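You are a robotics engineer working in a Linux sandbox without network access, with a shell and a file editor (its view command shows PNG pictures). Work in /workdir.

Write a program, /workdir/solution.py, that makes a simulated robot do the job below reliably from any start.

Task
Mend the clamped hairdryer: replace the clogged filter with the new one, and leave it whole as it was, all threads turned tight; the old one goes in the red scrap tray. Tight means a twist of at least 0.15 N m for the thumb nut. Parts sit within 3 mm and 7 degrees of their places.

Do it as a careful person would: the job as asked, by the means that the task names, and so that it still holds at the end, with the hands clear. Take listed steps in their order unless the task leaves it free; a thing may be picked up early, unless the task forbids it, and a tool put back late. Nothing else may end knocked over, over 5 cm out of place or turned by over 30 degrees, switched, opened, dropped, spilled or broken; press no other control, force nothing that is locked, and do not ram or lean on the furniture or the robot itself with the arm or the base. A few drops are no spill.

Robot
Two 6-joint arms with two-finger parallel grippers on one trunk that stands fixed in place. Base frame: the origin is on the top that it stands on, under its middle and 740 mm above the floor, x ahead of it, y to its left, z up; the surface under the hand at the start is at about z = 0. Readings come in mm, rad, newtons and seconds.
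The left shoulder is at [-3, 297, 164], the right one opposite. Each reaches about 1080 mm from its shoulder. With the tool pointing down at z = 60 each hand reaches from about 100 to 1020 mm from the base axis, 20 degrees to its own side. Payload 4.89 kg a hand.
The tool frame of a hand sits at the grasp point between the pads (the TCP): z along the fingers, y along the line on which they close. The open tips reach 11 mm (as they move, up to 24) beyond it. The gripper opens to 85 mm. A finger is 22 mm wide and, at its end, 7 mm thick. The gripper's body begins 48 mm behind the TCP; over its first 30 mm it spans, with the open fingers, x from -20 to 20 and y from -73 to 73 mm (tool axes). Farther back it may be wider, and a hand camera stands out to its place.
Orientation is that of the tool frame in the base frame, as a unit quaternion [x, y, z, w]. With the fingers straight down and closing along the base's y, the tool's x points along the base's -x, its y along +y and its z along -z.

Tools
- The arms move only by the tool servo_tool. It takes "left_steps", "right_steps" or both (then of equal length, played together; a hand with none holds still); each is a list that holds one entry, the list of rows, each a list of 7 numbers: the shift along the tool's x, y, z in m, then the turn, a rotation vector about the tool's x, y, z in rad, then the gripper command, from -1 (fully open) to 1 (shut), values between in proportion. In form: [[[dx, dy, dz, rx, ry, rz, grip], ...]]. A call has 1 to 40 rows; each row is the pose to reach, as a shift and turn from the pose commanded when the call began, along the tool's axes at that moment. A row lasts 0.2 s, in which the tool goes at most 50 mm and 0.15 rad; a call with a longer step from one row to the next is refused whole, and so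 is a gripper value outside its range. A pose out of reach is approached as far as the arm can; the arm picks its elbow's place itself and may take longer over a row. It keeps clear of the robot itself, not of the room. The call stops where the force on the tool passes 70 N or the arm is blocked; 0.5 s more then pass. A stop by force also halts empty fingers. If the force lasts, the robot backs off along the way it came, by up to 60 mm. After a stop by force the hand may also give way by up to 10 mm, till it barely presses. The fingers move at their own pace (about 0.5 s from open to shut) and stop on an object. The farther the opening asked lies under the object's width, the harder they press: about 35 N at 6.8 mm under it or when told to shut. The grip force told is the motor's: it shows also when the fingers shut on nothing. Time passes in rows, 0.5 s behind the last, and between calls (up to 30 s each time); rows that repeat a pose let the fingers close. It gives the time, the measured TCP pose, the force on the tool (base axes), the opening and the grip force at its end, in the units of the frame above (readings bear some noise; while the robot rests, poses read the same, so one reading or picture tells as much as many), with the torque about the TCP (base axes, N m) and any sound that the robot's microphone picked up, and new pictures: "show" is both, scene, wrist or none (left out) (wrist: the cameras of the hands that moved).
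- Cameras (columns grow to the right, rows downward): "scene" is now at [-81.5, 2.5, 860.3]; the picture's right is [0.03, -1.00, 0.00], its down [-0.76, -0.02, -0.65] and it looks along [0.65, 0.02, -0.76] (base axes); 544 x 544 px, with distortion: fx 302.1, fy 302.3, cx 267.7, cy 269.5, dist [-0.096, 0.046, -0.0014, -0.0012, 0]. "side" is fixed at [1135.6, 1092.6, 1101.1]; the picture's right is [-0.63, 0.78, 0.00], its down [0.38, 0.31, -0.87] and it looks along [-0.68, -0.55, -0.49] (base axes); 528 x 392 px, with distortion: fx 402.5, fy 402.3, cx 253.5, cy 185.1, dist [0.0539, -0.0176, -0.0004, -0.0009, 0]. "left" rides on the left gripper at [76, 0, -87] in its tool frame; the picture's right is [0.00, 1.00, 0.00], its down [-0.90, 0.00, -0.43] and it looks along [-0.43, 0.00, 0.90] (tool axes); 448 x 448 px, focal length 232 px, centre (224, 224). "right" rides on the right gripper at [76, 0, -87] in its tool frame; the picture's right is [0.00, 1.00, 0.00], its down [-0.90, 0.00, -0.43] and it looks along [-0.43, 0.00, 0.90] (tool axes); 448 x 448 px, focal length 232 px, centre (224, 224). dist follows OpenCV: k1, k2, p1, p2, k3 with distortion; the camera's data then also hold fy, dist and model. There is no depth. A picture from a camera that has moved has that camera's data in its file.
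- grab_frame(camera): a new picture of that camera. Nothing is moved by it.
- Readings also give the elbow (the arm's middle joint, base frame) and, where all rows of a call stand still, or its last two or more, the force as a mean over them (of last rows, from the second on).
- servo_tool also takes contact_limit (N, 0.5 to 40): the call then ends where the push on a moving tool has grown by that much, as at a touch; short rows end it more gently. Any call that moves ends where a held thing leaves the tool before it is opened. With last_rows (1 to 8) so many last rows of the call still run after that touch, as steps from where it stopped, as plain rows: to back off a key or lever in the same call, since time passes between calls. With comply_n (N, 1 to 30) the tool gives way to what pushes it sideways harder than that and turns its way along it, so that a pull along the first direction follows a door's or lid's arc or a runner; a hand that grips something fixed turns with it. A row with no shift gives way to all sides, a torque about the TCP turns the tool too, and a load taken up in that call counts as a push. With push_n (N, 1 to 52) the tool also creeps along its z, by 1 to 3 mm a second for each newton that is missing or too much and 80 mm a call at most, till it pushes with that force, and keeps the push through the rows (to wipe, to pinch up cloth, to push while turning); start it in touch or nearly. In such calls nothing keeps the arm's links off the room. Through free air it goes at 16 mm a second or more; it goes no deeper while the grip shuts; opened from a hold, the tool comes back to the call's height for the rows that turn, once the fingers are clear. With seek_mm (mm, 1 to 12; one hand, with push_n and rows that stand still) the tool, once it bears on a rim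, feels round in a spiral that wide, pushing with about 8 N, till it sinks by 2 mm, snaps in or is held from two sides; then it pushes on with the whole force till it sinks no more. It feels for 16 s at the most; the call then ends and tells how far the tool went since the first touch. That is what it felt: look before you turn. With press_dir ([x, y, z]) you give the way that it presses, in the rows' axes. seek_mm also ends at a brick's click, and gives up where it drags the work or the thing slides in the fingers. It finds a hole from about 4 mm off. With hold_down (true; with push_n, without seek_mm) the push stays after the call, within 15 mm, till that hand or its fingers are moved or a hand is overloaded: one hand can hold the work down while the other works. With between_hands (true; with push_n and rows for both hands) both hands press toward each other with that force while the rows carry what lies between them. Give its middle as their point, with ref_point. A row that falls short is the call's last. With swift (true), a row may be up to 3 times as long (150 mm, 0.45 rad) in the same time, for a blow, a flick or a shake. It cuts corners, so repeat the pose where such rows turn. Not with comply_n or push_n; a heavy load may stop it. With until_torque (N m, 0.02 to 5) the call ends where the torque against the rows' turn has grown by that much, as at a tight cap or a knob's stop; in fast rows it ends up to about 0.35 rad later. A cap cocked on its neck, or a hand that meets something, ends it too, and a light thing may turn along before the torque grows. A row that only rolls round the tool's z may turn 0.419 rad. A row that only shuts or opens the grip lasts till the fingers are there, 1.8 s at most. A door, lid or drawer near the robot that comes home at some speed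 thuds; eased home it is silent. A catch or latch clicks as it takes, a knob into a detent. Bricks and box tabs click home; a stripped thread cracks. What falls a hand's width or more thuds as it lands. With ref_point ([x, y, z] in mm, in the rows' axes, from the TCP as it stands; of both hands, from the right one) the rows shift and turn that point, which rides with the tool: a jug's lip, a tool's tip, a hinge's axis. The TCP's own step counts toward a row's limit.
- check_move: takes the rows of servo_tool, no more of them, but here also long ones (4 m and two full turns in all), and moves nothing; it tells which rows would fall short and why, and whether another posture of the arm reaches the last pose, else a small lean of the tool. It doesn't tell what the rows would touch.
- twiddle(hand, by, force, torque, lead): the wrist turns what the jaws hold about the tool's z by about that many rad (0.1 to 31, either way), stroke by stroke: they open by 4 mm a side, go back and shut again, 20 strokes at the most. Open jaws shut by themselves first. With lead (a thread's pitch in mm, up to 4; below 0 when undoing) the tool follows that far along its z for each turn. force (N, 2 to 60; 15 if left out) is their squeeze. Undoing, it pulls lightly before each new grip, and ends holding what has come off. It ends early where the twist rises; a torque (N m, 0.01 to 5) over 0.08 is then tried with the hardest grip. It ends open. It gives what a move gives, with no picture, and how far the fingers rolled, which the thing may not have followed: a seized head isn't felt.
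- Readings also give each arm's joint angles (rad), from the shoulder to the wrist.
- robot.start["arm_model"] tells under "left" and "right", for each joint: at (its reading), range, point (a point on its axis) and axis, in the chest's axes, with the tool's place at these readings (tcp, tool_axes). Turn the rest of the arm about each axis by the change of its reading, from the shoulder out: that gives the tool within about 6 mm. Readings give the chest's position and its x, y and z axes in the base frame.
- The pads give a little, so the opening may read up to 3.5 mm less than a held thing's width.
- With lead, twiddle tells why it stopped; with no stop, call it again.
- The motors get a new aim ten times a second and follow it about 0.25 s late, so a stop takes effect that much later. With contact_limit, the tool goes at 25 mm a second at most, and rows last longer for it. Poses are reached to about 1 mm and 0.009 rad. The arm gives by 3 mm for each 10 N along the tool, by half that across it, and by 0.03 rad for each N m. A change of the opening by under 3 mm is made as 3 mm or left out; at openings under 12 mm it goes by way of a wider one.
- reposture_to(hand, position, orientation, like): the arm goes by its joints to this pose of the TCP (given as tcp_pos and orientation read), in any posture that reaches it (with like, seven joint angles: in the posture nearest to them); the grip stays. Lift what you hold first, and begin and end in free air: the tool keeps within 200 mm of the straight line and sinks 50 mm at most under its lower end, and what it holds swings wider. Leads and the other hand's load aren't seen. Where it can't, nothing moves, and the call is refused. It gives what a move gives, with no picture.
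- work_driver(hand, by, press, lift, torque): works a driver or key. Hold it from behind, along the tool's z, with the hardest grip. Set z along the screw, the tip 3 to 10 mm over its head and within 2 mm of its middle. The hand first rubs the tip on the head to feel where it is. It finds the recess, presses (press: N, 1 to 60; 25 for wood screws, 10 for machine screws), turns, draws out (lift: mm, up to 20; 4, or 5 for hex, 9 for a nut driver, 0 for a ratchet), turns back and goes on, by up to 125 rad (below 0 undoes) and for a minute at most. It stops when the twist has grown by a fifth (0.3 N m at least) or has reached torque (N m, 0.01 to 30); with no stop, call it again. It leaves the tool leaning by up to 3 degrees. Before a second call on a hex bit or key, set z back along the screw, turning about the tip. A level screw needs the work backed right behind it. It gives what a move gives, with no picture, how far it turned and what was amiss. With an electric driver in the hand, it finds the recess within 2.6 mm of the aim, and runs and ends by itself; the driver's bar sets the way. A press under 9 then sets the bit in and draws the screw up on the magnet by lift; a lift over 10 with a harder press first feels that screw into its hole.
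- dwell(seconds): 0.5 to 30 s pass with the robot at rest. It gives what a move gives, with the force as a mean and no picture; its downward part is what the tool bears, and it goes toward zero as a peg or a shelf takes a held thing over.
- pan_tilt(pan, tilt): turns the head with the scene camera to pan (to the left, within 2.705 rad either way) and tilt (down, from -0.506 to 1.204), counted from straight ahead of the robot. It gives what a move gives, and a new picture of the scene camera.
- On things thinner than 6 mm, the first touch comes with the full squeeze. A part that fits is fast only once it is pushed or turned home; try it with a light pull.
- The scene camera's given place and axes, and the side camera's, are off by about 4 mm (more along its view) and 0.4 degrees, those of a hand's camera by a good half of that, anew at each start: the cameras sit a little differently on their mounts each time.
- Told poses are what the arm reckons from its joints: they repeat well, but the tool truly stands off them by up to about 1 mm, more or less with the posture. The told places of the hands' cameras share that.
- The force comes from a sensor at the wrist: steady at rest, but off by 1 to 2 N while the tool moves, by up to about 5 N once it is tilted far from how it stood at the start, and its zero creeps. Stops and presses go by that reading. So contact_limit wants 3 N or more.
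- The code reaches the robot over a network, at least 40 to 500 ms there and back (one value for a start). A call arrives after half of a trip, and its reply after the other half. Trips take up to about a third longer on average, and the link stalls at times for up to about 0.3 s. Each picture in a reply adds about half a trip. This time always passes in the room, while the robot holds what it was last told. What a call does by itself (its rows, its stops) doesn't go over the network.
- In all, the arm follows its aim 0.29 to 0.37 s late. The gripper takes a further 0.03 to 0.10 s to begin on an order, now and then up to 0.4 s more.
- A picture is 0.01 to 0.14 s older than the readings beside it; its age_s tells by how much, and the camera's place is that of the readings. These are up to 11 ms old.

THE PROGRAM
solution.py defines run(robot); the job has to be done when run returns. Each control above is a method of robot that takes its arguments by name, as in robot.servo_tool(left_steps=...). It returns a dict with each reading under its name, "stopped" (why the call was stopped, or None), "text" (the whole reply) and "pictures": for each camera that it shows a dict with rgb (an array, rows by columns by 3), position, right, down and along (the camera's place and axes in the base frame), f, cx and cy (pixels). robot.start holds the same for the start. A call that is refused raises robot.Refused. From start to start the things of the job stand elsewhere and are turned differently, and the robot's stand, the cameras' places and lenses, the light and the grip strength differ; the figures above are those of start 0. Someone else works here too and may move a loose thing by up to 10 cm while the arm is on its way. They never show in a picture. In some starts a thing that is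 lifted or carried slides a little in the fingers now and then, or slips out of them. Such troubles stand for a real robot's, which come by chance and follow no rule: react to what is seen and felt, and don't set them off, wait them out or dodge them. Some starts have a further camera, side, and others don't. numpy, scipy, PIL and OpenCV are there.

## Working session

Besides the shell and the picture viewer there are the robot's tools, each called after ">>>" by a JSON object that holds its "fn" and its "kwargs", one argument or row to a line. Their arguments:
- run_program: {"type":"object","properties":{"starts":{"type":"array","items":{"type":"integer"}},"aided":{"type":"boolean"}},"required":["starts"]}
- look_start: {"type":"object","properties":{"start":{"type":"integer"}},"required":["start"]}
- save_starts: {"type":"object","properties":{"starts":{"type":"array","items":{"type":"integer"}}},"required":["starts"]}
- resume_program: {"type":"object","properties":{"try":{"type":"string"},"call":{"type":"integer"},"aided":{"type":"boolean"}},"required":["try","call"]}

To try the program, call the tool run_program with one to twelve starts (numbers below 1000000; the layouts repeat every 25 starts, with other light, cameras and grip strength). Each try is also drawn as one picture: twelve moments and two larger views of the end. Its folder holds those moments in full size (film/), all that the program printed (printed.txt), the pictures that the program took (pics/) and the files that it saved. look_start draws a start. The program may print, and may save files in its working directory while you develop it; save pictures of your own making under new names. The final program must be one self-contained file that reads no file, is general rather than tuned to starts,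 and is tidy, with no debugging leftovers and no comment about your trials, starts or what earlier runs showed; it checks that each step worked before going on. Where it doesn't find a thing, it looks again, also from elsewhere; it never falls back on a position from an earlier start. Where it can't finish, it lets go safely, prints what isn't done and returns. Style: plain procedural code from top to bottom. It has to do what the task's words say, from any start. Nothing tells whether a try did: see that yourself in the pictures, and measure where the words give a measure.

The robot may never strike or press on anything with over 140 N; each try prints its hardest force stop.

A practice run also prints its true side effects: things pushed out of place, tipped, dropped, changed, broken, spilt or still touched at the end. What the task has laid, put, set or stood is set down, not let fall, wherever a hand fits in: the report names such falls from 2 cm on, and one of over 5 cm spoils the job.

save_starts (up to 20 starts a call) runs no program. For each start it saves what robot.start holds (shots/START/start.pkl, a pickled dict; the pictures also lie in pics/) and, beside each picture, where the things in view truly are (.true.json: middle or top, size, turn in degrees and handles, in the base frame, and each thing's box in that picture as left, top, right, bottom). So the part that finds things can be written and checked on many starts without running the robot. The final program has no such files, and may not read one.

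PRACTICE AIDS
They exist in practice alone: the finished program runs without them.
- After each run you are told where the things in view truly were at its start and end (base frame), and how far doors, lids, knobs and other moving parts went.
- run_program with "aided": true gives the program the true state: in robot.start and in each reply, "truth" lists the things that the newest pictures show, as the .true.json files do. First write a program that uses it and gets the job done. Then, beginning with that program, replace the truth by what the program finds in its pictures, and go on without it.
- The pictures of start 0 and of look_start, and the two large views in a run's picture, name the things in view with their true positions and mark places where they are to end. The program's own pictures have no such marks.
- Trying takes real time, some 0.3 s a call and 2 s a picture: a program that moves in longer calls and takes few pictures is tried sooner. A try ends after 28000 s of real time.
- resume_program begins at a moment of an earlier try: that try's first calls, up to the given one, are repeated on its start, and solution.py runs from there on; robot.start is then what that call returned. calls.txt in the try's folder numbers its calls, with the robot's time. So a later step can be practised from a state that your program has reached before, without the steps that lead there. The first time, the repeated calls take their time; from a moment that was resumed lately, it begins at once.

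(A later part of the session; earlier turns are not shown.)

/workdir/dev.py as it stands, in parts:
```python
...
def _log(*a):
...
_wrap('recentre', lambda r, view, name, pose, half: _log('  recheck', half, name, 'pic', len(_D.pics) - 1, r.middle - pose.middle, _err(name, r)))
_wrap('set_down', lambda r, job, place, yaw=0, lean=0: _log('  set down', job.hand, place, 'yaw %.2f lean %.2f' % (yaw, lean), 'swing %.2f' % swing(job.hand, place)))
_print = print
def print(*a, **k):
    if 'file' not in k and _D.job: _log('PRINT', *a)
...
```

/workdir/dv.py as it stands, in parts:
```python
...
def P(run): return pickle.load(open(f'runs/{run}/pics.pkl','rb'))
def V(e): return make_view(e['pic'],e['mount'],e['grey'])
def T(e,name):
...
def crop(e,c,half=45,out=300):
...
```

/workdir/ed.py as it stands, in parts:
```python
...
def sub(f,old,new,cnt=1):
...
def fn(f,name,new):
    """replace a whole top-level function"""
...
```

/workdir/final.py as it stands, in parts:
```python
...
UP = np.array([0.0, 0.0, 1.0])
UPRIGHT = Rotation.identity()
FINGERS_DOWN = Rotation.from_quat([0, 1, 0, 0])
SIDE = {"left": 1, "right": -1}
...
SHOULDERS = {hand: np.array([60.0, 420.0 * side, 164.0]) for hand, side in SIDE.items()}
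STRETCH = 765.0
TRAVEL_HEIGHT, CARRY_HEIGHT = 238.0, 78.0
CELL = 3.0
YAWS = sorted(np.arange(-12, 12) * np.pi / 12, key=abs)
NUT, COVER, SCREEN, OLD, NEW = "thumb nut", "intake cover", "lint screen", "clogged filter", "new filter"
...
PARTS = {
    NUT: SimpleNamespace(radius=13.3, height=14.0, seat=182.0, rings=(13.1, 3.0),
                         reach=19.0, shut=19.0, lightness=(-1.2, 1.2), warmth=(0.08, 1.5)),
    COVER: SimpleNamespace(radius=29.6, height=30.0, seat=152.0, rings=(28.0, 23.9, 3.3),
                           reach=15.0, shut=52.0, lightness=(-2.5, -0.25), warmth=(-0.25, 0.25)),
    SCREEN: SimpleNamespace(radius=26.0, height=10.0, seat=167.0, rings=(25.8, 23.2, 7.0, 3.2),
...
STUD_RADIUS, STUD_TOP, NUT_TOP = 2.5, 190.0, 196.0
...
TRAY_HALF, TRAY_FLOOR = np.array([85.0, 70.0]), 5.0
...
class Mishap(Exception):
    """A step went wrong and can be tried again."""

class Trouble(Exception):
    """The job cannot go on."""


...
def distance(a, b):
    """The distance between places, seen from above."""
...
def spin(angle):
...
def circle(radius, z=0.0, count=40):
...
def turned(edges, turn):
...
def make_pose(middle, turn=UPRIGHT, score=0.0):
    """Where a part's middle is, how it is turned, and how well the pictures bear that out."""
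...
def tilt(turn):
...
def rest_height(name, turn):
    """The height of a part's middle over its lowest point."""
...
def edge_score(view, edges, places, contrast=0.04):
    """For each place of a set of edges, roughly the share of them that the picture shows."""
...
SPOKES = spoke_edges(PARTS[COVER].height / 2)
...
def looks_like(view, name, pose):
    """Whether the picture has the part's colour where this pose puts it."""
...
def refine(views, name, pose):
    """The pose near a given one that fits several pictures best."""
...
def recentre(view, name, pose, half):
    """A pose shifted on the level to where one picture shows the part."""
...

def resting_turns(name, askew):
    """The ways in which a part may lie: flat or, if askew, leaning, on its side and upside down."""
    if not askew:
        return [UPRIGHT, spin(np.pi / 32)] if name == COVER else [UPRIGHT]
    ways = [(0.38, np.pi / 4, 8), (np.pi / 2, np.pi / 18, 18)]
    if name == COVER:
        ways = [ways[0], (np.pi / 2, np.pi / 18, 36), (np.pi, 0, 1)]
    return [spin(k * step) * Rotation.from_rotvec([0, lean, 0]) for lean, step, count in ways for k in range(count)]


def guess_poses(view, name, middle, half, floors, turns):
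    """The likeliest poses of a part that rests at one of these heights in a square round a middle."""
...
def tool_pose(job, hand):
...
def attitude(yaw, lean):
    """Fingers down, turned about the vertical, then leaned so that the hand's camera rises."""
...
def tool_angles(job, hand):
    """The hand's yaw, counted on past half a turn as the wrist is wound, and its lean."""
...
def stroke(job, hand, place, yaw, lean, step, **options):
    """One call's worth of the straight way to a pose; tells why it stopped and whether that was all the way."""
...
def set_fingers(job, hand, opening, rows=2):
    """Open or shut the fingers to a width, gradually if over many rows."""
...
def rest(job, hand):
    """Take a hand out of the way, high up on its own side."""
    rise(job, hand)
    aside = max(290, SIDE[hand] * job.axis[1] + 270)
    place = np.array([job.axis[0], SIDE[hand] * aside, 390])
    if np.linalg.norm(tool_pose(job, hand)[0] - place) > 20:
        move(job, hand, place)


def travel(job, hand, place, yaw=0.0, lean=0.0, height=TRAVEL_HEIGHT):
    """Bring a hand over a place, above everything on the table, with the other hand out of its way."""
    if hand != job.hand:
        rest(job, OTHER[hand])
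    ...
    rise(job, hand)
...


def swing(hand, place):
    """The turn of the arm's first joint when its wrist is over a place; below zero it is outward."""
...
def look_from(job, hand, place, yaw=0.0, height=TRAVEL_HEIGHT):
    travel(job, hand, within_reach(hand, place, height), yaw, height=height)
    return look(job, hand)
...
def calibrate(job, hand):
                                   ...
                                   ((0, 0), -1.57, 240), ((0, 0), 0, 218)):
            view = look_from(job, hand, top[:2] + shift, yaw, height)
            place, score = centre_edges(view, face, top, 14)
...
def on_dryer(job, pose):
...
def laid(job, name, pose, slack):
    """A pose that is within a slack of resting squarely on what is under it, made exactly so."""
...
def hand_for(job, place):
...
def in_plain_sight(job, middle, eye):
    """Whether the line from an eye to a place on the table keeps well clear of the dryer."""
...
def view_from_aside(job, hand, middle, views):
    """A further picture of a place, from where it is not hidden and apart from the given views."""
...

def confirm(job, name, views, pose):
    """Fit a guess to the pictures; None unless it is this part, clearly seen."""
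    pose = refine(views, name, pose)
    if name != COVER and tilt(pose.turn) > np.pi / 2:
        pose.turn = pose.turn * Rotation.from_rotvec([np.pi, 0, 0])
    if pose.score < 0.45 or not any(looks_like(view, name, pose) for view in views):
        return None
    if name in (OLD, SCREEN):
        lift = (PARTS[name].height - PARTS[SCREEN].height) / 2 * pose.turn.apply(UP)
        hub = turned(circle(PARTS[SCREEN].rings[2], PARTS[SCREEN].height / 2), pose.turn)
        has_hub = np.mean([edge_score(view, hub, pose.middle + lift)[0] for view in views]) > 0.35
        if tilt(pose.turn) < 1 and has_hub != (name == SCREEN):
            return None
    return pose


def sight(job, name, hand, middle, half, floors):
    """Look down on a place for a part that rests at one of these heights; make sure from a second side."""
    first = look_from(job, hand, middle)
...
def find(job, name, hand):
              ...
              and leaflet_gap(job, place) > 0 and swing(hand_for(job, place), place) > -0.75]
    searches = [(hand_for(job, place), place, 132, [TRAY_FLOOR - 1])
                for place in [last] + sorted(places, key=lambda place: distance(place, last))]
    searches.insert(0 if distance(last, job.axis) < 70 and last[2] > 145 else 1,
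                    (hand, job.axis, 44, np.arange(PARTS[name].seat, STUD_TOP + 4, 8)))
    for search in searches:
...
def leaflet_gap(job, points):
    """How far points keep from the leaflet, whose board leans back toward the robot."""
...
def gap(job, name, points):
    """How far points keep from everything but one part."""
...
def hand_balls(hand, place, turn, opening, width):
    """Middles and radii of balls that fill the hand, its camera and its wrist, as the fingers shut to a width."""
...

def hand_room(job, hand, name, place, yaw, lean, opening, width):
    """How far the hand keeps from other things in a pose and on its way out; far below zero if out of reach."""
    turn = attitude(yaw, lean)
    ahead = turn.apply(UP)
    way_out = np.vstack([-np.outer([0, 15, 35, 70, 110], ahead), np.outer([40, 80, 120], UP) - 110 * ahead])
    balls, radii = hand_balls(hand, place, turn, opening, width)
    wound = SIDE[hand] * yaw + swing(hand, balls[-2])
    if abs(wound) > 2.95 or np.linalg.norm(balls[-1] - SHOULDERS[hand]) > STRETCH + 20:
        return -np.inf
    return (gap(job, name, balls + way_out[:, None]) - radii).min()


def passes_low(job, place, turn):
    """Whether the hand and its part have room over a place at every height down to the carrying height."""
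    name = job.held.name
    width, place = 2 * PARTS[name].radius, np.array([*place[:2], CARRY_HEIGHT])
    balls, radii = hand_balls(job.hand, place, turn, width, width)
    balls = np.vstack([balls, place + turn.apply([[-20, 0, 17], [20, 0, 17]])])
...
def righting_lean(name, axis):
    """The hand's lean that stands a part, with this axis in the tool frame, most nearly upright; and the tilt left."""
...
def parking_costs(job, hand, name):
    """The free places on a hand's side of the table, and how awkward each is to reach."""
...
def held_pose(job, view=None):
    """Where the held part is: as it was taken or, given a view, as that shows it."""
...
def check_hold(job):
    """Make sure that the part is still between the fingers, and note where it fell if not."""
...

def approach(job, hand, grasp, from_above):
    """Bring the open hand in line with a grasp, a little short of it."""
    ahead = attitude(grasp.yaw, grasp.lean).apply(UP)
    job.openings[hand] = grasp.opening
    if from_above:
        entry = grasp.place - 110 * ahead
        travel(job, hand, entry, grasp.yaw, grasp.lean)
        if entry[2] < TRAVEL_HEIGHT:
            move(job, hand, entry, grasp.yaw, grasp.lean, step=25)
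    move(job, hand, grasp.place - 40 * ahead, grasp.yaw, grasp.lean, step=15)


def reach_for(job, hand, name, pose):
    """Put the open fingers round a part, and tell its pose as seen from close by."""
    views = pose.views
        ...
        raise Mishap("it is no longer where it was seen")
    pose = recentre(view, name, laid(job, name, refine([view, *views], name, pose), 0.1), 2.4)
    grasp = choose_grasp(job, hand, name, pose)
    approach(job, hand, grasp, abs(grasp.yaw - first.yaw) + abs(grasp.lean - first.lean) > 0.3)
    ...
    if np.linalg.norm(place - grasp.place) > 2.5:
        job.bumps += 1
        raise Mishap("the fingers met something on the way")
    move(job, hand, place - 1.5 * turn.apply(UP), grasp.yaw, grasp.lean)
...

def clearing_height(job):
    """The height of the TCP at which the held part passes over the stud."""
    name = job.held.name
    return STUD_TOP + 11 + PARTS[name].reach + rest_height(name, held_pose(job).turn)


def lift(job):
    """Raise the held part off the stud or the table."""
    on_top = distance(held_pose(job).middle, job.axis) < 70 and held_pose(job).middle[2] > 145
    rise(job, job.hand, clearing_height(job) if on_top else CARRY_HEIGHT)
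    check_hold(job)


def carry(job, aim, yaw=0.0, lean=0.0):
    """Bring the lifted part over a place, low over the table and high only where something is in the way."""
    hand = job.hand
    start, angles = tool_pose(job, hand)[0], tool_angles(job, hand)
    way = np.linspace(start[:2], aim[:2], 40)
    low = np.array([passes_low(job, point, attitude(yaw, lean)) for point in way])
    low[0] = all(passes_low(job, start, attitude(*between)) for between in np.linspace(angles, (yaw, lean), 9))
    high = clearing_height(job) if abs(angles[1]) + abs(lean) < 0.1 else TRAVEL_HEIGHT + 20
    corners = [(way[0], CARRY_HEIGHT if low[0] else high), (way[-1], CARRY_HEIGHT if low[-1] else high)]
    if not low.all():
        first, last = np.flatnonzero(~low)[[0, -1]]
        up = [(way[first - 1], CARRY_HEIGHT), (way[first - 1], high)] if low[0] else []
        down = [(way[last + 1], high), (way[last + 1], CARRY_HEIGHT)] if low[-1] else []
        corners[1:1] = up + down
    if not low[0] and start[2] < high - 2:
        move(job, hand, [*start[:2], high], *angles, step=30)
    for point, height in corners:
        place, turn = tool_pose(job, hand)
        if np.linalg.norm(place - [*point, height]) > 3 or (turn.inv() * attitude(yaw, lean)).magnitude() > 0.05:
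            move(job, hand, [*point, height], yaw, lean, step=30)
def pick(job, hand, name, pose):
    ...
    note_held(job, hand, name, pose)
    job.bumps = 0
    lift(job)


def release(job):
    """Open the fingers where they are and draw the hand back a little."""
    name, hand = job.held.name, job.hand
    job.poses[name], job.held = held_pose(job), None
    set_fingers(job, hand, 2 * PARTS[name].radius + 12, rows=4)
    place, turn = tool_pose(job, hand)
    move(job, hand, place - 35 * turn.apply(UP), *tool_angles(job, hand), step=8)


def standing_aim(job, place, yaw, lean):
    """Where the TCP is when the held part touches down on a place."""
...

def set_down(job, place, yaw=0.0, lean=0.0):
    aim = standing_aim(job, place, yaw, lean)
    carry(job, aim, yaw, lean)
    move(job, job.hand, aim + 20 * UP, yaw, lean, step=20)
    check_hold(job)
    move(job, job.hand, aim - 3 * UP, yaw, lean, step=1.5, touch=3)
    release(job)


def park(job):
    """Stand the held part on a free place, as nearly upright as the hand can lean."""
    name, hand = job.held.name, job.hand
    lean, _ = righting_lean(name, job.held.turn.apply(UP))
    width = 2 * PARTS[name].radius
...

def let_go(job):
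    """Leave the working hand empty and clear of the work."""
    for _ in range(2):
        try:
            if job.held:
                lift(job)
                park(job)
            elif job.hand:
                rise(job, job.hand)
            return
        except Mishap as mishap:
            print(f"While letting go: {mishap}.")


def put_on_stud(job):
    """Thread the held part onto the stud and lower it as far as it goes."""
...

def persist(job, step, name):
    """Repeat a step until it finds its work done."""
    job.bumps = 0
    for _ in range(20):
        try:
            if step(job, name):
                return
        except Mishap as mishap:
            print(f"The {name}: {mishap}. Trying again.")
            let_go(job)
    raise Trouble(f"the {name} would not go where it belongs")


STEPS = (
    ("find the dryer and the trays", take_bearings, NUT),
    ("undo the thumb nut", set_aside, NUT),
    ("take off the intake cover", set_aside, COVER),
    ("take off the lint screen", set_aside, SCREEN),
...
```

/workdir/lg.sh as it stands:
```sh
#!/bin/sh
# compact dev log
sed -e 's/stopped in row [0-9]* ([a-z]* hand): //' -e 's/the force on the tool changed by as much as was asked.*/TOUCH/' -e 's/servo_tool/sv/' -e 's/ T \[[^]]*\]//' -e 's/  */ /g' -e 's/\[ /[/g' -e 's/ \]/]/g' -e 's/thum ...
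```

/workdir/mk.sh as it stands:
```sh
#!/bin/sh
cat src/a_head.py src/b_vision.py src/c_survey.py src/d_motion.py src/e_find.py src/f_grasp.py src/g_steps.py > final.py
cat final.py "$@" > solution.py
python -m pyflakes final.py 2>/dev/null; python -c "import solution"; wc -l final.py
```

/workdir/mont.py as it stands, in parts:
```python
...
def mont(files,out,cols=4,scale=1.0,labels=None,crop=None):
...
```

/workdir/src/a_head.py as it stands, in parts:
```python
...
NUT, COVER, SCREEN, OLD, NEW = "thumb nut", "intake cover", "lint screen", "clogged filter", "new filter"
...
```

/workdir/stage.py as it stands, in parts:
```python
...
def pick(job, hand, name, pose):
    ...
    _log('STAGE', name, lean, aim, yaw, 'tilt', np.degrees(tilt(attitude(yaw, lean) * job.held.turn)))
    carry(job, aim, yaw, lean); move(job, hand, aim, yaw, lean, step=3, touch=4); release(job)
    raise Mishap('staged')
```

```bash
cd /workdir && cat > e4.py <<'EOF'
from ed import *
sub('a_head','STRETCH = 765.0\n','FOLD, STRETCH = 170.0, 765.0  # the least and the greatest distance from shoulder to wrist\n')
sub('a_head','''FINGERS_DOWN =''','''FLIP = Rotation.from_rotvec([np.pi, 0, 0])
FINGERS_DOWN =''')
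sub('a_head','''class Trouble(''','''class Blocked(Mishap):
    """The hand could not go the way that was chosen."""


class Trouble(''')
fn('d_motion','move','''
def glide(job, hand, place, yaw, lean, step, touch=None):
    """Move the tool straight toward a pose. With a touch in newtons, tell whether such a push ended the move."""
    options = {"contact_limit": touch} if touch else {}
    for _ in range(12):
        stopped, last = stroke(job, hand, np.asarray(place, float), yaw, lean, step, **options)
        if stopped and "left the tool" in stopped:
            if job.held and hand == job.hand:
                check_hold(job)
        elif stopped and touch:
            return True
        elif stopped:
            raise Blocked(f"the {hand} hand was stopped: {stopped}")
        elif last:
            break
    return False


def move(job, hand, place, yaw=0.0, lean=0.0, step=35.0, touch=None):
    """Glide to a pose and, unless a touch ends the move, make sure that the tool got there."""
    if glide(job, hand, place, yaw, lean, step, touch):
        return True
    reached, turn = tool_pose(job, hand)
    if np.linalg.norm(reached - place) > 5 or (turn.inv() * attitude(yaw, lean)).magnitude() > 0.08:
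        raise Blocked(f"the {hand} hand did not reach its aim")
    return False
''')
fn('d_motion','rise','''
def gate(place, turn):
    """Where the line of the fingers through a low place meets the carrying height."""
    ahead = turn.apply(UP)
    return place + max(CARRY_HEIGHT - place[2], 0) / min(ahead[2], -0.5) * ahead


def rise(job, hand, height=TRAVEL_HEIGHT):
    """Draw the hand back along its fingers from the table, then straight up to a height."""
    yaw, lean = tool_angles(job, hand)
    place = gate(*tool_pose(job, hand))
    for aim, step in ((place, 15), ([*place[:2], height], 30)):
        if tool_pose(job, hand)[0][2] < aim[2] - 2:
            glide(job, hand, aim, yaw, lean, 6 if job.held else step)


def stand_up(job, hand):
    """Raise a hand to the height at which it passes over the dryer, with its fingers pointing down."""
    rise(job, hand)
    yaw, lean = tool_angles(job, hand)
    if abs(lean) > 0.1:
        glide(job, hand, tool_pose(job, hand)[0], yaw, 0.0, 30)
''')
sub('d_motion','''    rise(job, hand)
    aside =''','''    stand_up(job, hand)
    aside =''')
sub('d_motion','''def travel(job, hand, place, yaw=0.0, lean=0.0, height''','''def travel(job, hand, place, yaw=0.0, height''')
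sub('d_motion','''    rise(job, hand)
    move(job, hand, [*place[:2], height], yaw, lean, step=45)''','''    stand_up(job, hand)
    move(job, hand, [*place[:2], height], yaw, step=45)''')
sub('d_motion','''yaw, height=height)''','''yaw, height)''')
fn('f_grasp','hand_room','''
def hand_room(job, hand, name, place, yaw, lean, opening, width):
    """How far the hand keeps from other things in a pose and on its way out; far below zero if out of reach."""
    turn = attitude(yaw, lean)
    way = np.linspace(place, gate(place, turn), 4)
    way = np.vstack([way, np.linspace(way[-1], [*way[-1, :2], TRAVEL_HEIGHT], 5)[1:]])
    rooms = []
    for part_of_way in (way[:3], way[3:]):
        balls, radii = hand_balls(hand, part_of_way[0], turn, opening, width)
        balls = balls + (part_of_way - part_of_way[0])[:, None]
        spans = np.linalg.norm(balls[:, -1] - SHOULDERS[hand], axis=1)
        wound = SIDE[hand] * yaw + swing(hand, balls[0, -2])
        if abs(wound) > 2.95 or spans.min() < FOLD or spans.max() > STRETCH + 20:
            return -np.inf
        rooms.append((gap(job, name, balls) - radii).min())
    return min(rooms)
''')
fn('g_steps','approach','''
def approach(job, hand, grasp, from_above):
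    """Bring the open hand in line with a grasp, a little short of it."""
    turn = attitude(grasp.yaw, grasp.lean)
    short = grasp.place - 40 * turn.apply(UP)
    job.openings[hand] = grasp.opening
    if from_above:
        entry = gate(short, turn)
        travel(job, hand, entry, grasp.yaw)
        if grasp.lean:
            move(job, hand, [*entry[:2], TRAVEL_HEIGHT], grasp.yaw, grasp.lean)
        move(job, hand, entry, grasp.yaw, grasp.lean, step=25)
    move(job, hand, short, grasp.yaw, grasp.lean, step=15)
''')
sub('g_steps','''        job.bumps += 1
        raise Mishap("the fingers met something on the way")''','''        raise Blocked("the fingers met something on the way")''')
fn('g_steps','clearing_height','''
def clearing_height(job):
    """The height of the TCP at which the held part passes over the stud."""
    return STUD_TOP + 11 + job.held.middle[2] + rest_height(job.held.name, FINGERS_DOWN * job.held.turn)
''')
fn('g_steps','lift','''
def lift(job):
    """Raise the held part off the stud or the table."""
    middle = held_pose(job).middle
    rise(job, job.hand, clearing_height(job) if middle[2] > 145 else CARRY_HEIGHT)
    check_hold(job)
''')
fn('g_steps','carry','''
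def carry(job, aim, yaw=0.0, lean=0.0):
    """Bring the lifted part over a place, low over the table and high only where something is in the way."""
    hand, high = job.hand, clearing_height(job)
    way, angles = np.linspace(tool_pose(job, hand)[0][:2], aim[:2], 40), tool_angles(job, hand)
    low = np.array([passes_low(job, point, FINGERS_DOWN) for point in way])
    for k, end in ((0, angles), (-1, (yaw, lean))):
        low[k] = all(passes_low(job, way[k], attitude(*between)) for between in np.linspace(end, (0, 0), 9))
    corners = [(*way[k], CARRY_HEIGHT if low[k] else high) for k in (0, -1)]
    if not low.all():
        first, last = np.flatnonzero(~low)[[0, -1]]
        up = [(*way[first - 1], height) for height in (CARRY_HEIGHT, high)] if low[0] else []
        down = [(*way[last + 1], height) for height in (high, CARRY_HEIGHT)] if low[-1] else []
        corners[1:1] = up + down
    for corner, turning in [(corners[0], angles), *product(corners, [(0, 0)]), (corners[-1], (yaw, lean))]:
        place, turn = tool_pose(job, hand)
        if np.linalg.norm(place - corner) > 3 or (turn.inv() * attitude(*turning)).magnitude() > 0.05:
            move(job, hand, corner, *turning, step=30)
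''')
fn('g_steps','release','''
def release(job):
    """Open the fingers where they are and draw the hand back."""
    name = job.held.name
    job.poses[name], job.held = held_pose(job), None
    set_fingers(job, job.hand, 2 * PARTS[name].radius + 12, rows=4)
    rise(job, job.hand)
''')
fn('g_steps','set_down','''
def set_down(job, place, yaw=0.0, lean=0.0):
    """Carry the held part to a place and lower it until it touches."""
    aim = standing_aim(job, place, yaw, lean)
    entry = gate(aim, attitude(yaw, lean))
    carry(job, entry, yaw, lean)
    if lean:
        move(job, job.hand, entry, yaw, lean, step=25)
    move(job, job.hand, aim + 20 * UP, yaw, lean, step=20)
    check_hold(job)
    move(job, job.hand, aim - 3 * UP, yaw, lean, step=1.5, touch=3)
    release(job)
''')
fn('g_steps','park','''
def park(job, righting=True):
    """Stand the held part on a free place; if righting, as nearly upright as the hand can lean."""
    name, hand = job.held.name, job.hand
    lean = righting_lean(name, job.held.turn.apply(UP))[0] if righting else 0.0
    width = 2 * PARTS[name].radius
    places, costs = parking_costs(job, hand, name)
    for place, yaw in product(places[costs.argsort()][200 * job.bumps::40], YAWS):
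        if hand_room(job, hand, name, standing_aim(job, place, yaw, lean), yaw, lean, width + 12, width) > -3:
            return set_down(job, place, yaw, lean)
    raise Blocked("there is no free place for it")
''')
fn('g_steps','let_go','''
def let_go(job):
    """Leave the working hand empty and clear of the work."""
    for _ in range(3):
        try:
            if job.held:
                lift(job)
                park(job, righting=False)
            if job.hand:
                stand_up(job, job.hand)
            return
        except Mishap as mishap:
            print(f"While letting go: {mishap}.")
    raise Trouble(f"the {job.hand} hand cannot be drawn clear")
''')
sub('g_steps','''    job.bumps = 0
    lift(job)''','''    lift(job)''')
fn('g_steps','persist','''
def persist(job, step, name):
    """Repeat a step until it finds its work done."""
    job.bumps = mishaps = 0
    for _ in range(24):
        try:
            if step(job, name):
                return
            job.bumps = 0
        except Mishap as mishap:
            print(f"The {name}: {mishap}.")
            let_go(job)
            job.bumps, mishaps = job.bumps + isinstance(mishap, Blocked), mishaps + 1
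            if mishaps == 9:
                break
    raise Trouble(f"the {name} would not go where it belongs")
''')
# vision: which way up
fn('b_vision','resting_turns','''
def which_way_up(views, name, pose):
    """Settle which end of a part is its top: the one with spokes for the cover, the higher one for the others."""
    flipped = make_pose(pose.middle, pose.turn * FLIP, pose.score)
    if name != COVER:
        return min((pose, flipped), key=lambda way: tilt(way.turn))

    def spokes_show(way):
        top = way.turn.apply(UP)
        facing = [view for view in views if (view.eye - way.middle) @ top > 0.55 * np.linalg.norm(view.eye - way.middle)]
        return max((np.mean([edge_score(view, turned(SPOKES, way.turn * spin(k * np.pi / 64)), way.middle)[0]
                             for view in facing]) for k in range(8) if facing), default=0.2)

    return max((pose, flipped), key=spokes_show)


def resting_turns(name):
    """The ways in which a part may lie, in groups: flat, leaning, and fallen on its side or over."""
    def leaned(lean, step, count):
        return [spin(k * step) * Rotation.from_rotvec([0, lean, 0]) for k in range(count)]

    flat, leaning, fallen = leaned(0, np.pi / 32, 1 + (name == COVER)), leaned(0.38, np.pi / 4, 8), leaned(np.pi / 2, np.pi / 18, 18)
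    return flat, leaning, fallen + [FLIP] * (name == COVER)
''')
fn('e_find','confirm','''
def confirm(job, name, views, pose):
    """Fit a guess to the pictures; None unless it is this part, clearly seen."""
    fitted = refine(views, name, pose)
    pose = which_way_up(views, name, fitted)
    if pose is not fitted:
        pose = refine(views, name, pose)
    sunk = rest_height(name, pose.turn) - pose.middle[2]
    if pose.score < 0.45 or sunk > 9 or not any(looks_like(view, name, pose) for view in views):
        return None
    if name in (OLD, SCREEN):
        lift = (PARTS[name].height - PARTS[SCREEN].height) / 2 * pose.turn.apply(UP)
        hub = turned(circle(PARTS[SCREEN].rings[2], PARTS[SCREEN].height / 2), pose.turn)
        has_hub = np.mean([edge_score(view, hub, pose.middle + lift)[0] for view in views]) > 0.35
        if tilt(pose.turn) < 1 and has_hub != (name == SCREEN):
            return None
    return pose
''')
fn('e_find','sight','''
def sight(job, name, hand, middle, half, floors, groups):
    """Look down on a place for a part that rests at one of these heights; make sure from a second side."""
    first = look_from(job, hand, middle)
    others = [pose.middle for other, pose in job.poses.items() if other != name and not on_dryer(job, pose)]
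    for turns in groups:
        guesses = [guess for guess in guess_poses(first, name, middle, half, floors, turns)
                   if guess.score > 0.4 and leaflet_gap(job, guess.middle) > -10
                   and all(distance(guess.middle, place) > 20 for place in others)]
        for _ in range(3):
            if not guesses:
                break
            place = guesses[0].middle
            views = [first] if in_plain_sight(job, place, first.eye) else []
            while len(views) < 2:
                views.append(view_from_aside(job, hand, place, views))
            rivals = [confirm(job, name, views, guess) for guess in
                      [guess for guess in guesses if distance(guess.middle, place) < 20][:6]]
            if any(rivals):
                pose = max(filter(None, rivals), key=lambda rival: rival.score)
                pose.views = views
                return pose
            guesses = [guess for guess in guesses if distance(guess.middle, place) >= 20]
    return None
''')
sub('e_find','''    searches = [(hand_for(job, place), place, 132, [TRAY_FLOOR - 1])
''','''    flat, leaning, fallen = resting_turns(name)
    searches = [(hand_for(job, place), place, 132, [TRAY_FLOOR - 1], (flat, leaning + fallen))
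''')
sub('e_find','''STUD_TOP + 4, 8)))''','''STUD_TOP + 4, 8), (flat, leaning)))''')
sub('g_steps','''    pose = recentre(view, name, laid(job, name, refine([view, *views], name, pose), 0.1), 2.4)
''','''    pose = refine([view, *views], name, which_way_up([view, *views], name, pose))
    pose = recentre(view, name, laid(job, name, pose, 0.1), 2.4)
''')
sub('dev.py','''_print = print
''','''_move = move
def move(job, hand, place, yaw=0.0, lean=0.0, **k):
    try: return _move(job, hand, place, yaw, lean, **k)
    except Blocked:
        _log('  BLOCKED', np.array(place), '%.2f %.2f' % (yaw, lean), 'at', tool_pose(job, hand)[0], '%.2f %.2f' % tool_angles(job, hand), job.state[hand + '_joint angles'], job.state['text'][:200].replace('\\n', ' ')); raise
_print = print
''')
sub('stage.py','''    carry(job, aim, yaw, lean); move(job, hand, aim, yaw, lean, step=3, touch=4); release(job)
''','''    g = gate(aim, attitude(yaw, lean)); carry(job, g, yaw, lean); move(job, hand, g, yaw, lean); move(job, hand, aim + 8 * UP, yaw, lean, step=10)
    move(job, hand, aim, yaw, lean, step=3, touch=4); release(job)
''')
EOF
python e4.py; ./mk.sh dev.py stage.py; cat > t7.py <<'EOF'
from dv import *
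import final,os
# evidence of spokes on upright covers in the far views
for r in sorted(os.listdir('runs')):
    if r[:3] not in ('014','016'): continue
    p=P(r); out=[]
    for l in open(f'runs/{r}/dev.txt'):
        if 'find intake cover' in l:
            i=int(l.split('pic')[1].split()[0]); t=T(p[i],COVER)
            if not t: continue
            views=[V(p[i-1]),V(p[i])]
            pose=refine(views,COVER,make_pose(t['centre'],FLIP))
            s=max(np.mean([edge_score(v,turned(SPOKES,pose.turn*FLIP*spin(k*np.pi/64)),pose.middle)[0] for v in views]) for k in range(8))
            c=confirm(None,COVER,views,make_pose(t['centre'],FLIP))
            out.append('%.2f %s'%(s,c and '%.0f/%.2f'%(np.degrees(tilt(c.turn)),c.score)))
            if len(out)>1: break
    print(r,out)
EOF
python t7.py
```

```text
1332 final.py
014_start1 ['0.68 1/0.63', '0.51 3/0.65']
014_start2 ['0.45 2/0.52', '0.72 2/0.68']
014_start3 ['0.60 2/0.62', '0.63 7/0.72']
016_start0 ['0.43 1/0.52']
016_start1 ['0.73 2/0.67', '0.61 4/0.69']
016_start10 ['0.54 1/0.56', '0.71 2/0.72']
016_start2 ['0.44 1/0.54', '0.67 5/0.70']
016_start3 ['0.61 1/0.62', '0.64 7/0.72']
016_start5 ['0.61 1/0.62', '0.56 1/0.63']
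016_start6 ['0.50 2/0.55', '0.76 7/0.72']
016_start7 ['0.61 1/0.64', '0.58 4/0.67']
```

>>> {"fn": "run_program", "kwargs": {
  "starts": [0,1,2,3,6,7],
  "aided": true
}}

```text
start 0: the program ran to its end; ended at 1143 s after 554 calls; force stops 0; side effects: none; picture: runs/017_start0/film.png
truly, at the start (base frame, mm): clamped hairdryer middle [579.0, -32.0, 95.0], turned 31.0 degrees; new filter middle [588.0, -280.0, 12.0], turned -76.0 degrees; lint screen middle [555.0, -61.0, 172.0], turned 31.0 degrees; intake cover middle [555.0, -61.0, 167.0], turned 31.0 degrees; thumb nut middle [555.0, -61.0, 189.0], turned 31.0 degrees; red scrap tray top [614.0, 231.0, 5.0], turned 67.0 degrees; dryer leaflet middle [311.0, -5.0, 133.0], turned 91.0 degrees
truly, at the end (base frame, mm): clamped hairdryer middle [579.0, -33.0, 95.0], turned 31.0 degrees; new filter middle [555.0, -61.0, 160.0], turned -75.0 degrees; lint screen middle [555.0, -61.0, 172.0], turned 30.0 degrees; intake cover middle [555.0, -61.0, 167.0], turned 18.0 degrees; thumb nut middle [524.0, 103.0, 13.0], turned -92.0 degrees; clogged filter middle [616.0, 231.0, 12.0], turned 30.0 degrees; red scrap tray top [614.0, 231.0, 5.0], turned 67.0 degrees; red scrap tray middle [614.0, 231.0, 11.0], turned 67.0 degrees; spares tray middle [563.0, -272.0, 6.0], turned 102.0 degrees
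The intake cover: staged.
The thumb nut: staged.
The thumb nut: the hand has no room to take it where it lies.
The thumb nut: the hand has no room to take it where it lies.
The thumb nut: the hand has no room to take it where it lies.
Stopped: the thumb nut is nowhere in sight.
Not done: screw the thumb nut tight; see that the clogged filter is still in the scrap tray.
pics 153 real 1234 cpu 137 sim 1143

start 1: the program ran to its end; ended at 974 s after 447 calls; force stops 0; side effects: none; picture: runs/017_start1/film.png
truly, at the start (base frame, mm): clamped hairdryer middle [584.0, -142.0, 95.0], turned 65.0 degrees; new filter middle [505.0, -346.0, 12.0], turned -20.0 degrees; lint screen middle [580.0, -179.0, 172.0], turned 65.0 degrees; intake cover middle [580.0, -179.0, 167.0], turned 65.0 degrees; thumb nut middle [580.0, -179.0, 189.0], turned 65.0 degrees; red scrap tray top [545.0, 151.0, 5.0], turned 79.0 degrees; spares tray middle [508.0, -390.0, 6.0], turned 70.0 degrees; red scrap tray middle [545.0, 151.0, 11.0], turned 79.0 degrees; dryer leaflet middle [226.0, -67.0, 133.0], turned 99.0 degrees
truly, at the end (base frame, mm): clamped hairdryer middle [584.0, -142.0, 95.0], turned 65.0 degrees; new filter middle [581.0, -179.0, 160.0], turned -151.0 degrees; lint screen middle [581.0, -179.0, 172.0], turned 66.0 degrees; intake cover middle [581.0, -179.0, 167.0], turned 63.0 degrees; thumb nut middle [580.0, -179.0, 189.0], turned 37.0 degrees; clogged filter middle [545.0, 153.0, 12.0], turned 127.0 degrees; red scrap tray top [545.0, 151.0, 5.0], turned 79.0 degrees; spares tray middle [508.0, -390.0, 6.0], turned 70.0 degrees; red scrap tray middle [545.0, 151.0, 11.0], turned 79.0 degrees
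truly, parts that move: pink aftercare box lid turns from 90 (shut) to 0 (open) degrees: 0 at the start, 0 to 0 on the way, 0 at the end; pink aftercare box lid flap turns from 90 (shut) to 0 (open) degrees: 0 at the start, 0 to 0 on the way, 0 at the end
The clogged filter: staged.
The new filter: staged.
The thumb nut: staged.
The hairdryer is mended.
pics 106 real 1229 cpu 38 sim 974

start 2: the program ran to its end; ended at 1290 s after 605 calls; force stops 0; side effects: none; picture: runs/017_start2/film.png
truly, at the start (base frame, mm): clamped hairdryer middle [565.0, 48.0, 95.0], turned 50.0 degrees; new filter middle [551.0, -260.0, 12.0], turned -75.0 degrees; lint screen middle [551.0, 13.0, 172.0], turned 50.0 degrees; intake cover middle [551.0, 13.0, 167.0], turned 50.0 degrees; thumb nut middle [551.0, 13.0, 189.0], turned 50.0 degrees; red scrap tray top [478.0, 299.0, 5.0], turned 99.0 degrees; spares tray middle [547.0, -301.0, 6.0], turned 94.0 degrees; red scrap tray middle [478.0, 299.0, 11.0], turned 99.0 degrees
truly, at the end (base frame, mm): clamped hairdryer middle [564.0, 47.0, 95.0], turned 50.0 degrees; new filter middle [551.0, 12.0, 160.0], turned 165.0 degrees; lint screen middle [551.0, 12.0, 172.0], turned -178.0 degrees; intake cover middle [550.0, 12.0, 167.0], turned 168.0 degrees; thumb nut middle [550.0, 12.0, 189.0], turned 31.0 degrees; clogged filter middle [478.0, 298.0, 12.0], turned 48.0 degrees; red scrap tray top [478.0, 299.0, 5.0], turned 99.0 degrees; spares tray middle [547.0, -298.0, 6.0], turned 94.0 degrees; red scrap tray middle [478.0, 299.0, 11.0], turned 99.0 degrees
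truly, parts that move: pink aftercare box lid flap turns from 90 (shut) to 0 (open) degrees: 0 at the start, 0 to 0 on the way, 0 at the end; pink aftercare box lid turns from 90 (shut) to 0 (open) degrees: 0 at the start, 0 to 0 on the way, 0 at the end; pink aftercare box back wall turns from 90 (shut) to 0 (open) degrees: -0 at the start, -0 to -0 on the way, -0 at the end
The new filter: the fingers met something on the way.
The new filter: staged.
The lint screen: staged.
The intake cover: staged.
The intake cover: it is no longer where it was seen.
The intake cover: it is no longer where it was seen.
The hairdryer is mended.
pics 135 real 1648 cpu 68 sim 1289

start 3: the program ran to its end; ended at 1297 s after 616 calls; force stops 0; side effects: none; picture: runs/017_start3/film.png
truly, at the start (base frame, mm): clamped hairdryer middle [420.0, 84.0, 95.0], turned 77.0 degrees; new filter middle [467.0, -148.0, 12.0], turned -102.0 degrees; lint screen middle [424.0, 47.0, 172.0], turned 77.0 degrees; intake cover middle [424.0, 47.0, 167.0], turned 77.0 degrees; thumb nut middle [424.0, 47.0, 189.0], turned 77.0 degrees; red scrap tray top [478.0, 348.0, 5.0], turned 69.0 degrees; spares tray middle [492.0, -147.0, 6.0], turned 69.0 degrees; red scrap tray middle [478.0, 348.0, 11.0], turned 69.0 degrees
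truly, at the end (base frame, mm): clamped hairdryer middle [421.0, 83.0, 95.0], turned 77.0 degrees; new filter middle [425.0, 46.0, 160.0], turned -120.0 degrees; intake cover middle [425.0, 45.0, 167.0], turned 81.0 degrees; thumb nut middle [424.0, 46.0, 189.0], turned -108.0 degrees; clogged filter middle [476.0, 347.0, 12.0], turned 75.0 degrees; red scrap tray top [478.0, 348.0, 5.0], turned 69.0 degrees; red scrap tray middle [478.0, 348.0, 11.0], turned 69.0 degrees; spares tray middle [492.0, -147.0, 6.0], turned 69.0 degrees; dryer leaflet middle [215.0, 87.0, 133.0], turned 93.0 degrees
The new filter: it slipped out of the fingers.
The new filter: the right hand did not reach its aim.
The new filter: it is no longer where it was seen.
The new filter: staged.
The lint screen: staged.
The intake cover: staged.
The hairdryer is mended.
pics 152 real 1695 cpu 107 sim 1297

start 6: the program ran to its end; ended at 1394 s after 665 calls; force stops 0; side effects: none; picture: runs/017_start6/film.png
truly, at the start (base frame, mm): clamped hairdryer middle [504.0, -25.0, 95.0], turned 122.0 degrees; new filter middle [509.0, -329.0, 12.0], turned 140.0 degrees; lint screen middle [532.0, -49.0, 172.0], turned 122.0 degrees; intake cover middle [532.0, -49.0, 167.0], turned 122.0 degrees; thumb nut middle [532.0, -49.0, 189.0], turned 122.0 degrees; red scrap tray top [501.0, 200.0, 5.0], turned 88.0 degrees; spares tray middle [548.0, -309.0, 6.0], turned 92.0 degrees; red scrap tray middle [501.0, 200.0, 11.0], turned 88.0 degrees
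truly, at the end (base frame, mm): clamped hairdryer middle [504.0, -25.0, 95.0], turned 122.0 degrees; new filter middle [534.0, -49.0, 160.0], turned 149.0 degrees; lint screen middle [533.0, -49.0, 172.0], turned 105.0 degrees; intake cover middle [533.0, -49.0, 167.0], turned 162.0 degrees; thumb nut middle [533.0, -49.0, 189.0], turned -145.0 degrees; clogged filter middle [498.0, 201.0, 12.0], turned 122.0 degrees; red scrap tray top [501.0, 200.0, 5.0], turned 88.0 degrees; spares tray middle [548.0, -309.0, 6.0], turned 92.0 degrees; red scrap tray middle [501.0, 200.0, 11.0], turned 88.0 degrees
truly, parts that move: pink aftercare box inner wall turns from 90 (shut) to 0 (open) degrees: 0 at the start, 0 to 0 on the way, 0 at the end
The new filter: it does not sit straight between the fingers.
While letting go: it slipped out of the fingers.
The lint screen: staged.
The intake cover: staged.
The thumb nut: staged.
The thumb nut: it slipped out of the fingers.
The hairdryer is mended.
pics 151 real 1607 cpu 90 sim 1394

start 7: the program ran to its end; ended at 1064 s after 588 calls; force stops 0; side effects: none; picture: runs/017_start7/film.png
truly, at the start (base frame, mm): clamped hairdryer middle [514.0, -11.0, 95.0], turned 87.0 degrees; new filter middle [489.0, -305.0, 12.0], turned 92.0 degrees; lint screen middle [524.0, -46.0, 172.0], turned 87.0 degrees; intake cover middle [524.0, -46.0, 167.0], turned 87.0 degrees; thumb nut middle [524.0, -46.0, 189.0], turned 87.0 degrees; red scrap tray top [451.0, 208.0, 5.0], turned 92.0 degrees; red scrap tray middle [451.0, 208.0, 11.0], turned 92.0 degrees; spares tray middle [520.0, -304.0, 6.0], turned 103.0 degrees
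truly, at the end (base frame, mm): clamped hairdryer middle [514.0, -11.0, 95.0], turned 87.0 degrees; lint screen middle [524.0, -47.0, 172.0], turned 87.0 degrees; intake cover middle [523.0, -47.0, 167.0], turned 87.0 degrees; thumb nut middle [568.0, 384.0, 13.0], turned 90.0 degrees; clogged filter middle [449.0, 210.0, 12.0], turned 151.0 degrees; red scrap tray top [451.0, 208.0, 5.0], turned 92.0 degrees; spares tray middle [520.0, -304.0, 6.0], turned 103.0 degrees; red scrap tray middle [451.0, 208.0, 11.0], turned 92.0 degrees
truly, parts that move: pink aftercare box lid flap turns from 90 (shut) to 0 (open) degrees: 0 at the start, 0 to 0 on the way, 0 at the end; pink aftercare box lid turns from 90 (shut) to 0 (open) degrees: 0 at the start, 0 to 0 on the way, 0 at the end
The clogged filter: staged.
The new filter: staged.
The thumb nut: staged.
The thumb nut: it is no longer where it was seen.
The thumb nut: it is no longer where it was seen.
The thumb nut: there is no free place for it.
The thumb nut: the hand has no room to take it where it lies.
The thumb nut: the hand has no room to take it where it lies.
The thumb nut: the hand has no room to take it where it lies.
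The thumb nut: the hand has no room to take it where it lies.
The thumb nut: the hand has no room to take it where it lies.
Stopped: the thumb nut would not go where it belongs.
Not done: screw the thumb nut tight; see that the clogged filter is still in the scrap tray.
pics 171 real 1191 cpu 111 sim 1064
```

```bash
cd /workdir && f(){ ./lg.sh 017_start$1 ${4:-125} | awk -v a=$2 -v b=$3 '$1>=a && $1<=b' | grep -v -E 'tray|stud'; }; echo == 0; ./lg.sh 017_start0 130 | sed -n '/STAGE cover/,$p' | grep -v -E 'tray|stud|recheck [23]|TOUCH' | head -42; echo == 7;  ./lg.sh 017_start7 130 | sed -n '/STAGE nut/,$p' | grep -v -E 'tray|stud' | head -36
```

```text
== 0
 590.1 STAGE cover 1.5 [649.7 418.7 62.] -1.0471975511965976 tilt 114.65566572915246
 607.4 PRINT The cover: staged.
 619.7 reject cover pic 72 [663.4 391.2 19.] tilt 180.0 sc 0.83
 619.7 reject cover pic 72 [663.7 391.1 19.] tilt 180.0 sc 0.82
 647.4 reject cover pic 75 [658.8 389.4 33.6] tilt 90.0 sc 0.45
 647.4 reject cover pic 75 [658.8 388.4 33.6] tilt 90.0 sc 0.43
 647.4 find cover pic 75 [663.2 389.7 16.4] tilt 176.8 sc 0.82
 647.4 grasps left 705 yaw 0.00 lean -0.50 open 73 z 28.2 cost 18.0
 652.8 grasps left 705 yaw 0.00 lean -0.50 open 73 z 28.2 cost 18.0
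 663.2 recheck 6 cover pic 77 [3. 1.3 0.] [666.3 391. 15.] tilt 180.0 sc 0.90
 663.2 grasps left 700 yaw 0.00 lean -0.50 open 73 z 28.2 cost 18.0
 696.2 set down left [642. 432. 0.] yaw -0.79 lean 1.00 swing -0.25
 706.9 find cover pic 80 [638.8 424.2 27.3] tilt 88.7 sc 0.69 ERR [-0.2 -0.8 -1.7] ttilt 90
 706.9 grasps left 65 yaw -0.73 lean -0.50 open 73 z 40.3 cost 2.6
 710.8 grasps left 65 yaw -0.73 lean -0.50 open 73 z 40.3 cost 2.6
 720.1 recheck 6 cover pic 82 [1.4 0.1 0.] [640.2 424.3 29.6] tilt 90.0 sc 0.58 ERR [1.2 -0.7 0.6] ttilt 90
 720.1 grasps left 65 yaw -0.74 lean -0.50 open 73 z 40.3 cost 2.6
 752.8 set down left [642. 432. 0.] yaw -1.05 lean 1.00 swing -0.25
 759.8 find cover pic 85 [642.4 429.1 14.] tilt 6.6 sc 0.66 ERR [0.4 -1.9 -1.] ttilt 0
 759.8 grasps left 720 yaw 0.00 lean 0.00 open 73 z 30.0 cost -1.4
 764.1 grasps left 720 yaw 0.00 lean 0.00 open 73 z 30.0 cost -1.4
 772.7 recheck 6 cover pic 87 [-0.5 2.1 0.] [641.8 431.3 15.] tilt 0.0 sc 0.79 ERR [-0.2 0.3 0.] ttilt 0
 772.7 grasps left 720 yaw 0.00 lean 0.00 open 73 z 30.0 cost -1.4
 794.2 held cover pic 89 slide [0.4 -0. 0.] w 59.1 33.2 [555.2 -60.6 215.3] tilt 0.2 sc 0.63 ERR [0.2 0.4 0.3] ttilt 0
 813.4 reject cover pic 91 [549.4 -61.1 175.] tilt 0.0 sc 0.44 ERR [-5.6 -0.1 8.] ttilt 0
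 813.4 reject cover pic 91 [549.9 -61.1 175.] tilt 0.0 sc 0.42 ERR [-5.1 -0.1 8.] ttilt 0
 813.4 reject cover pic 91 [553.1 -61.7 167.] tilt 0.0 sc 0.42 ERR [-1.9 -0.7 0.] ttilt 0
 813.4 find cover pic 91 [555.1 -60.6 166.9] tilt 1.5 sc 0.51 ERR [0.1 0.4 -0.1] ttilt 0
 817.5 find nut pic 93 [521.6 103.9 6.] tilt 1.4 sc 0.93 ERR [-0.4 -1.1 -1.] ttilt 0
 817.5 grasps left 496 yaw 0.00 lean 0.00 open 41 z 26.0 cost -1.4
 820.1 grasps left 496 yaw 0.00 lean 0.00 open 41 z 26.0 cost -1.4
 828.7 recheck 6 nut pic 95 [0.5 0.7 0.] [522.1 104.6 7.] tilt 0.0 sc 0.84 ERR [0.1 -0.4 0.] ttilt 0
 828.7 grasps left 496 yaw 0.00 lean 0.00 open 41 z 26.0 cost -1.4
 841.3 STAGE nut 1.0 [540.4 109.9 26.] 0.2617993877991494 tilt 86.20705780993745
 864.5 PRINT The nut: staged.
 873.2 find nut pic 98 [610.9 211.4 12.3] tilt 25.4 sc 0.59 ERR [87.9 104.4 -0.7] ttilt 90
 873.2 grasps left 0 []
 878.2 grasps right 0 []
 878.2 PRINT The nut: the hand has no room to take it where it lies.
 888.3 reject nut pic 101 [653.9 195.6 15.4] tilt 21.8 sc 0.43 ERR [130.9 88.6 2.4] ttilt 90
 888.3 reject nut pic 101 [654.9 196.7 15.4] tilt 21.8 sc 0.42 ERR [131.9 89.7 2.4] ttilt 90
 890.6 reject nut pic 102 [527. 106.1 15.4] tilt 21.8 sc 0.41 ERR [4. -0.9 2.4] ttilt 90
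== 7
 724.7 STAGE nut 1.5 [595.3 395.1 62.] 0.5235987755982988 tilt 114.76607586713781
 743.6 PRINT The nut: staged.
 749.6 reject nut pic 92 [568.8 390.5 11.] tilt 0.0 sc 0.48 ERR [-7.2 5.5 -4.] ttilt 114
 753.4 reject nut pic 93 [567. 379.5 15.4] tilt 21.8 sc 0.54 ERR [-9. -5.5 0.4] ttilt 114
 753.4 reject nut pic 93 [566. 392.4 15.4] tilt 21.8 sc 0.47 ERR [-10. 7.4 0.4] ttilt 114
 753.4 find nut pic 93 [572.4 392.5 9.7] tilt 31.7 sc 0.46 ERR [-3.6 7.5 -5.3] ttilt 114
 753.4 grasps left 65 yaw 0.65 lean 0.00 open 41 z 26.2 cost -1.1
 756.8 grasps left 65 yaw 0.65 lean 0.00 open 41 z 26.2 cost -1.1
 763.1 recheck 6 nut pic 95 [-0.5 -2.2 0.] [571.9 390.3 9.7] tilt 31.7 sc 0.24 ERR [-4.1 5.3 -5.3] ttilt 114
 763.1 PRINT The nut: it is no longer where it was seen.
 770.3 reject nut pic 97 [568.4 390.5 11.] tilt 0.0 sc 0.45 ERR [-7.6 5.5 -4.] ttilt 114
 774.1 reject nut pic 98 [582.2 386.6 15.4] tilt 21.8 sc 0.47 ERR [6.2 1.6 0.4] ttilt 114
 774.1 reject nut pic 98 [567.5 393.5 15.4] tilt 21.8 sc 0.47 ERR [-8.5 8.5 0.4] ttilt 114
 774.1 reject nut pic 98 [569.5 388.5 15.4] tilt 21.8 sc 0.45 ERR [-6.5 3.5 0.4] ttilt 114
 774.1 reject nut pic 98 [569.5 392.5 15.4] tilt 21.8 sc 0.44 ERR [-6.5 7.5 0.4] ttilt 114
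 774.1 reject nut pic 98 [567.5 388.5 15.4] tilt 21.8 sc 0.42 ERR [-8.5 3.5 0.4] ttilt 114
 774.1 reject nut pic 98 [586.2 384.6 15.4] tilt 21.8 sc 0.41 ERR [10.2 -0.4 0.4] ttilt 114
 784.5 reject nut pic 101 [569.6 381.8 11.] tilt 0.0 sc 0.50 ERR [-6.4 -3.2 -4.] ttilt 114
 788.6 reject nut pic 102 [576.7 386. 15.4] tilt 21.8 sc 0.49 ERR [0.7 1. 0.4] ttilt 114
 788.6 reject nut pic 102 [578.7 384. 15.4] tilt 21.8 sc 0.49 ERR [2.7 -1. 0.4] ttilt 114
 788.6 find nut pic 102 [565.5 378.8 14.] tilt 45.5 sc 0.51 ERR [-10.5 -6.2 -1.] ttilt 114
 788.6 grasps left 60 yaw -2.59 lean 0.00 open 41 z 30.5 cost -0.4
 792.9 grasps left 60 yaw -2.59 lean 0.00 open 41 z 30.5 cost -0.4
 802.6 recheck 6 nut pic 104 [4.3 6.1 0.] [569.8 384.9 14.] tilt 45.5 sc 0.28 ERR [-6.2 -0.1 -1.] ttilt 114
 802.6 PRINT The nut: it is no longer where it was seen.
 812.4 reject nut pic 106 [569.5 380.8 11.] tilt 0.0 sc 0.51 ERR [-6.5 -4.2 -4.] ttilt 114
 812.4 reject nut pic 106 [584.6 385. 11.] tilt 0.0 sc 0.42 ERR [8.6 -0. -4.] ttilt 114
 816.5 reject nut pic 107 [566.5 379.8 15.4] tilt 21.8 sc 0.59 ERR [-9.5 -5.2 0.4] ttilt 114
 816.5 reject nut pic 107 [568.5 378.8 15.4] tilt 21.8 sc 0.55 ERR [-7.5 -6.2 0.4] ttilt 114
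 816.5 reject nut pic 107 [566.5 380.7 15.4] tilt 21.8 sc 0.53 ERR [-9.5 -4.3 0.4] ttilt 114
 816.5 reject nut pic 107 [582.3 386.6 15.4] tilt 21.8 sc 0.48 ERR [6.3 1.6 0.4] ttilt 114
 816.5 find nut pic 107 [578.8 384.9 17.] tilt 29.1 sc 0.48 ERR [2.8 -0.1 2.] ttilt 114
 816.5 grasps left 60 yaw 0.53 lean 0.00 open 41 z 33.5 cost -1.2
 819.9 grasps left 60 yaw 0.53 lean 0.00 open 41 z 33.5 cost -1.2
 826.1 recheck 6 nut pic 109 [-0.2 -1.3 0.] [578.6 383.6 17.] tilt 29.1 sc 0.45 ERR [2.6 -1.4 2.] ttilt 114
 826.1 recheck 2.4 nut pic 109 [0.4 -0.6 0.] [579.3 383.9 15.1] tilt 27.0 sc 0.45 ERR [3.3 -1.1 0.1] ttilt 114
```

```bash
cd /workdir && python - <<'EOF'
from dv import *
ims=[];lab=[]
for r,idx,name in (('017_start0',[97,98,101,102],NUT),('017_start7',[91,92,93,95,104,109],NUT),('017_start0',[71,72,77],COVER),('017_start0',[79,80,82,90,91],COVER)):
    p=P(r)
    for i in idx:
        t=T(p[i],name); c=t['centre'] if t else (663,390,15)
        im,f=crop(p[i],c,30 if name==NUT else 50,220); ims.append(im); lab.append('%s %d %s'%(r[-1],i,t and (t['tilt'])))
mont(ims,'v/a.png',6,1,labels=lab)
print(T(P('017_start7')[95],NUT))
EOF
```

```text
{'name': 'thumb nut', 'centre': [576.0, 385.0, 15.0], 'size': [27.0, 27.0, 14.0], 'yaw': 98.0, 'tilt': 114, 'foot_top_z': [-5.0, 35.0]}
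```

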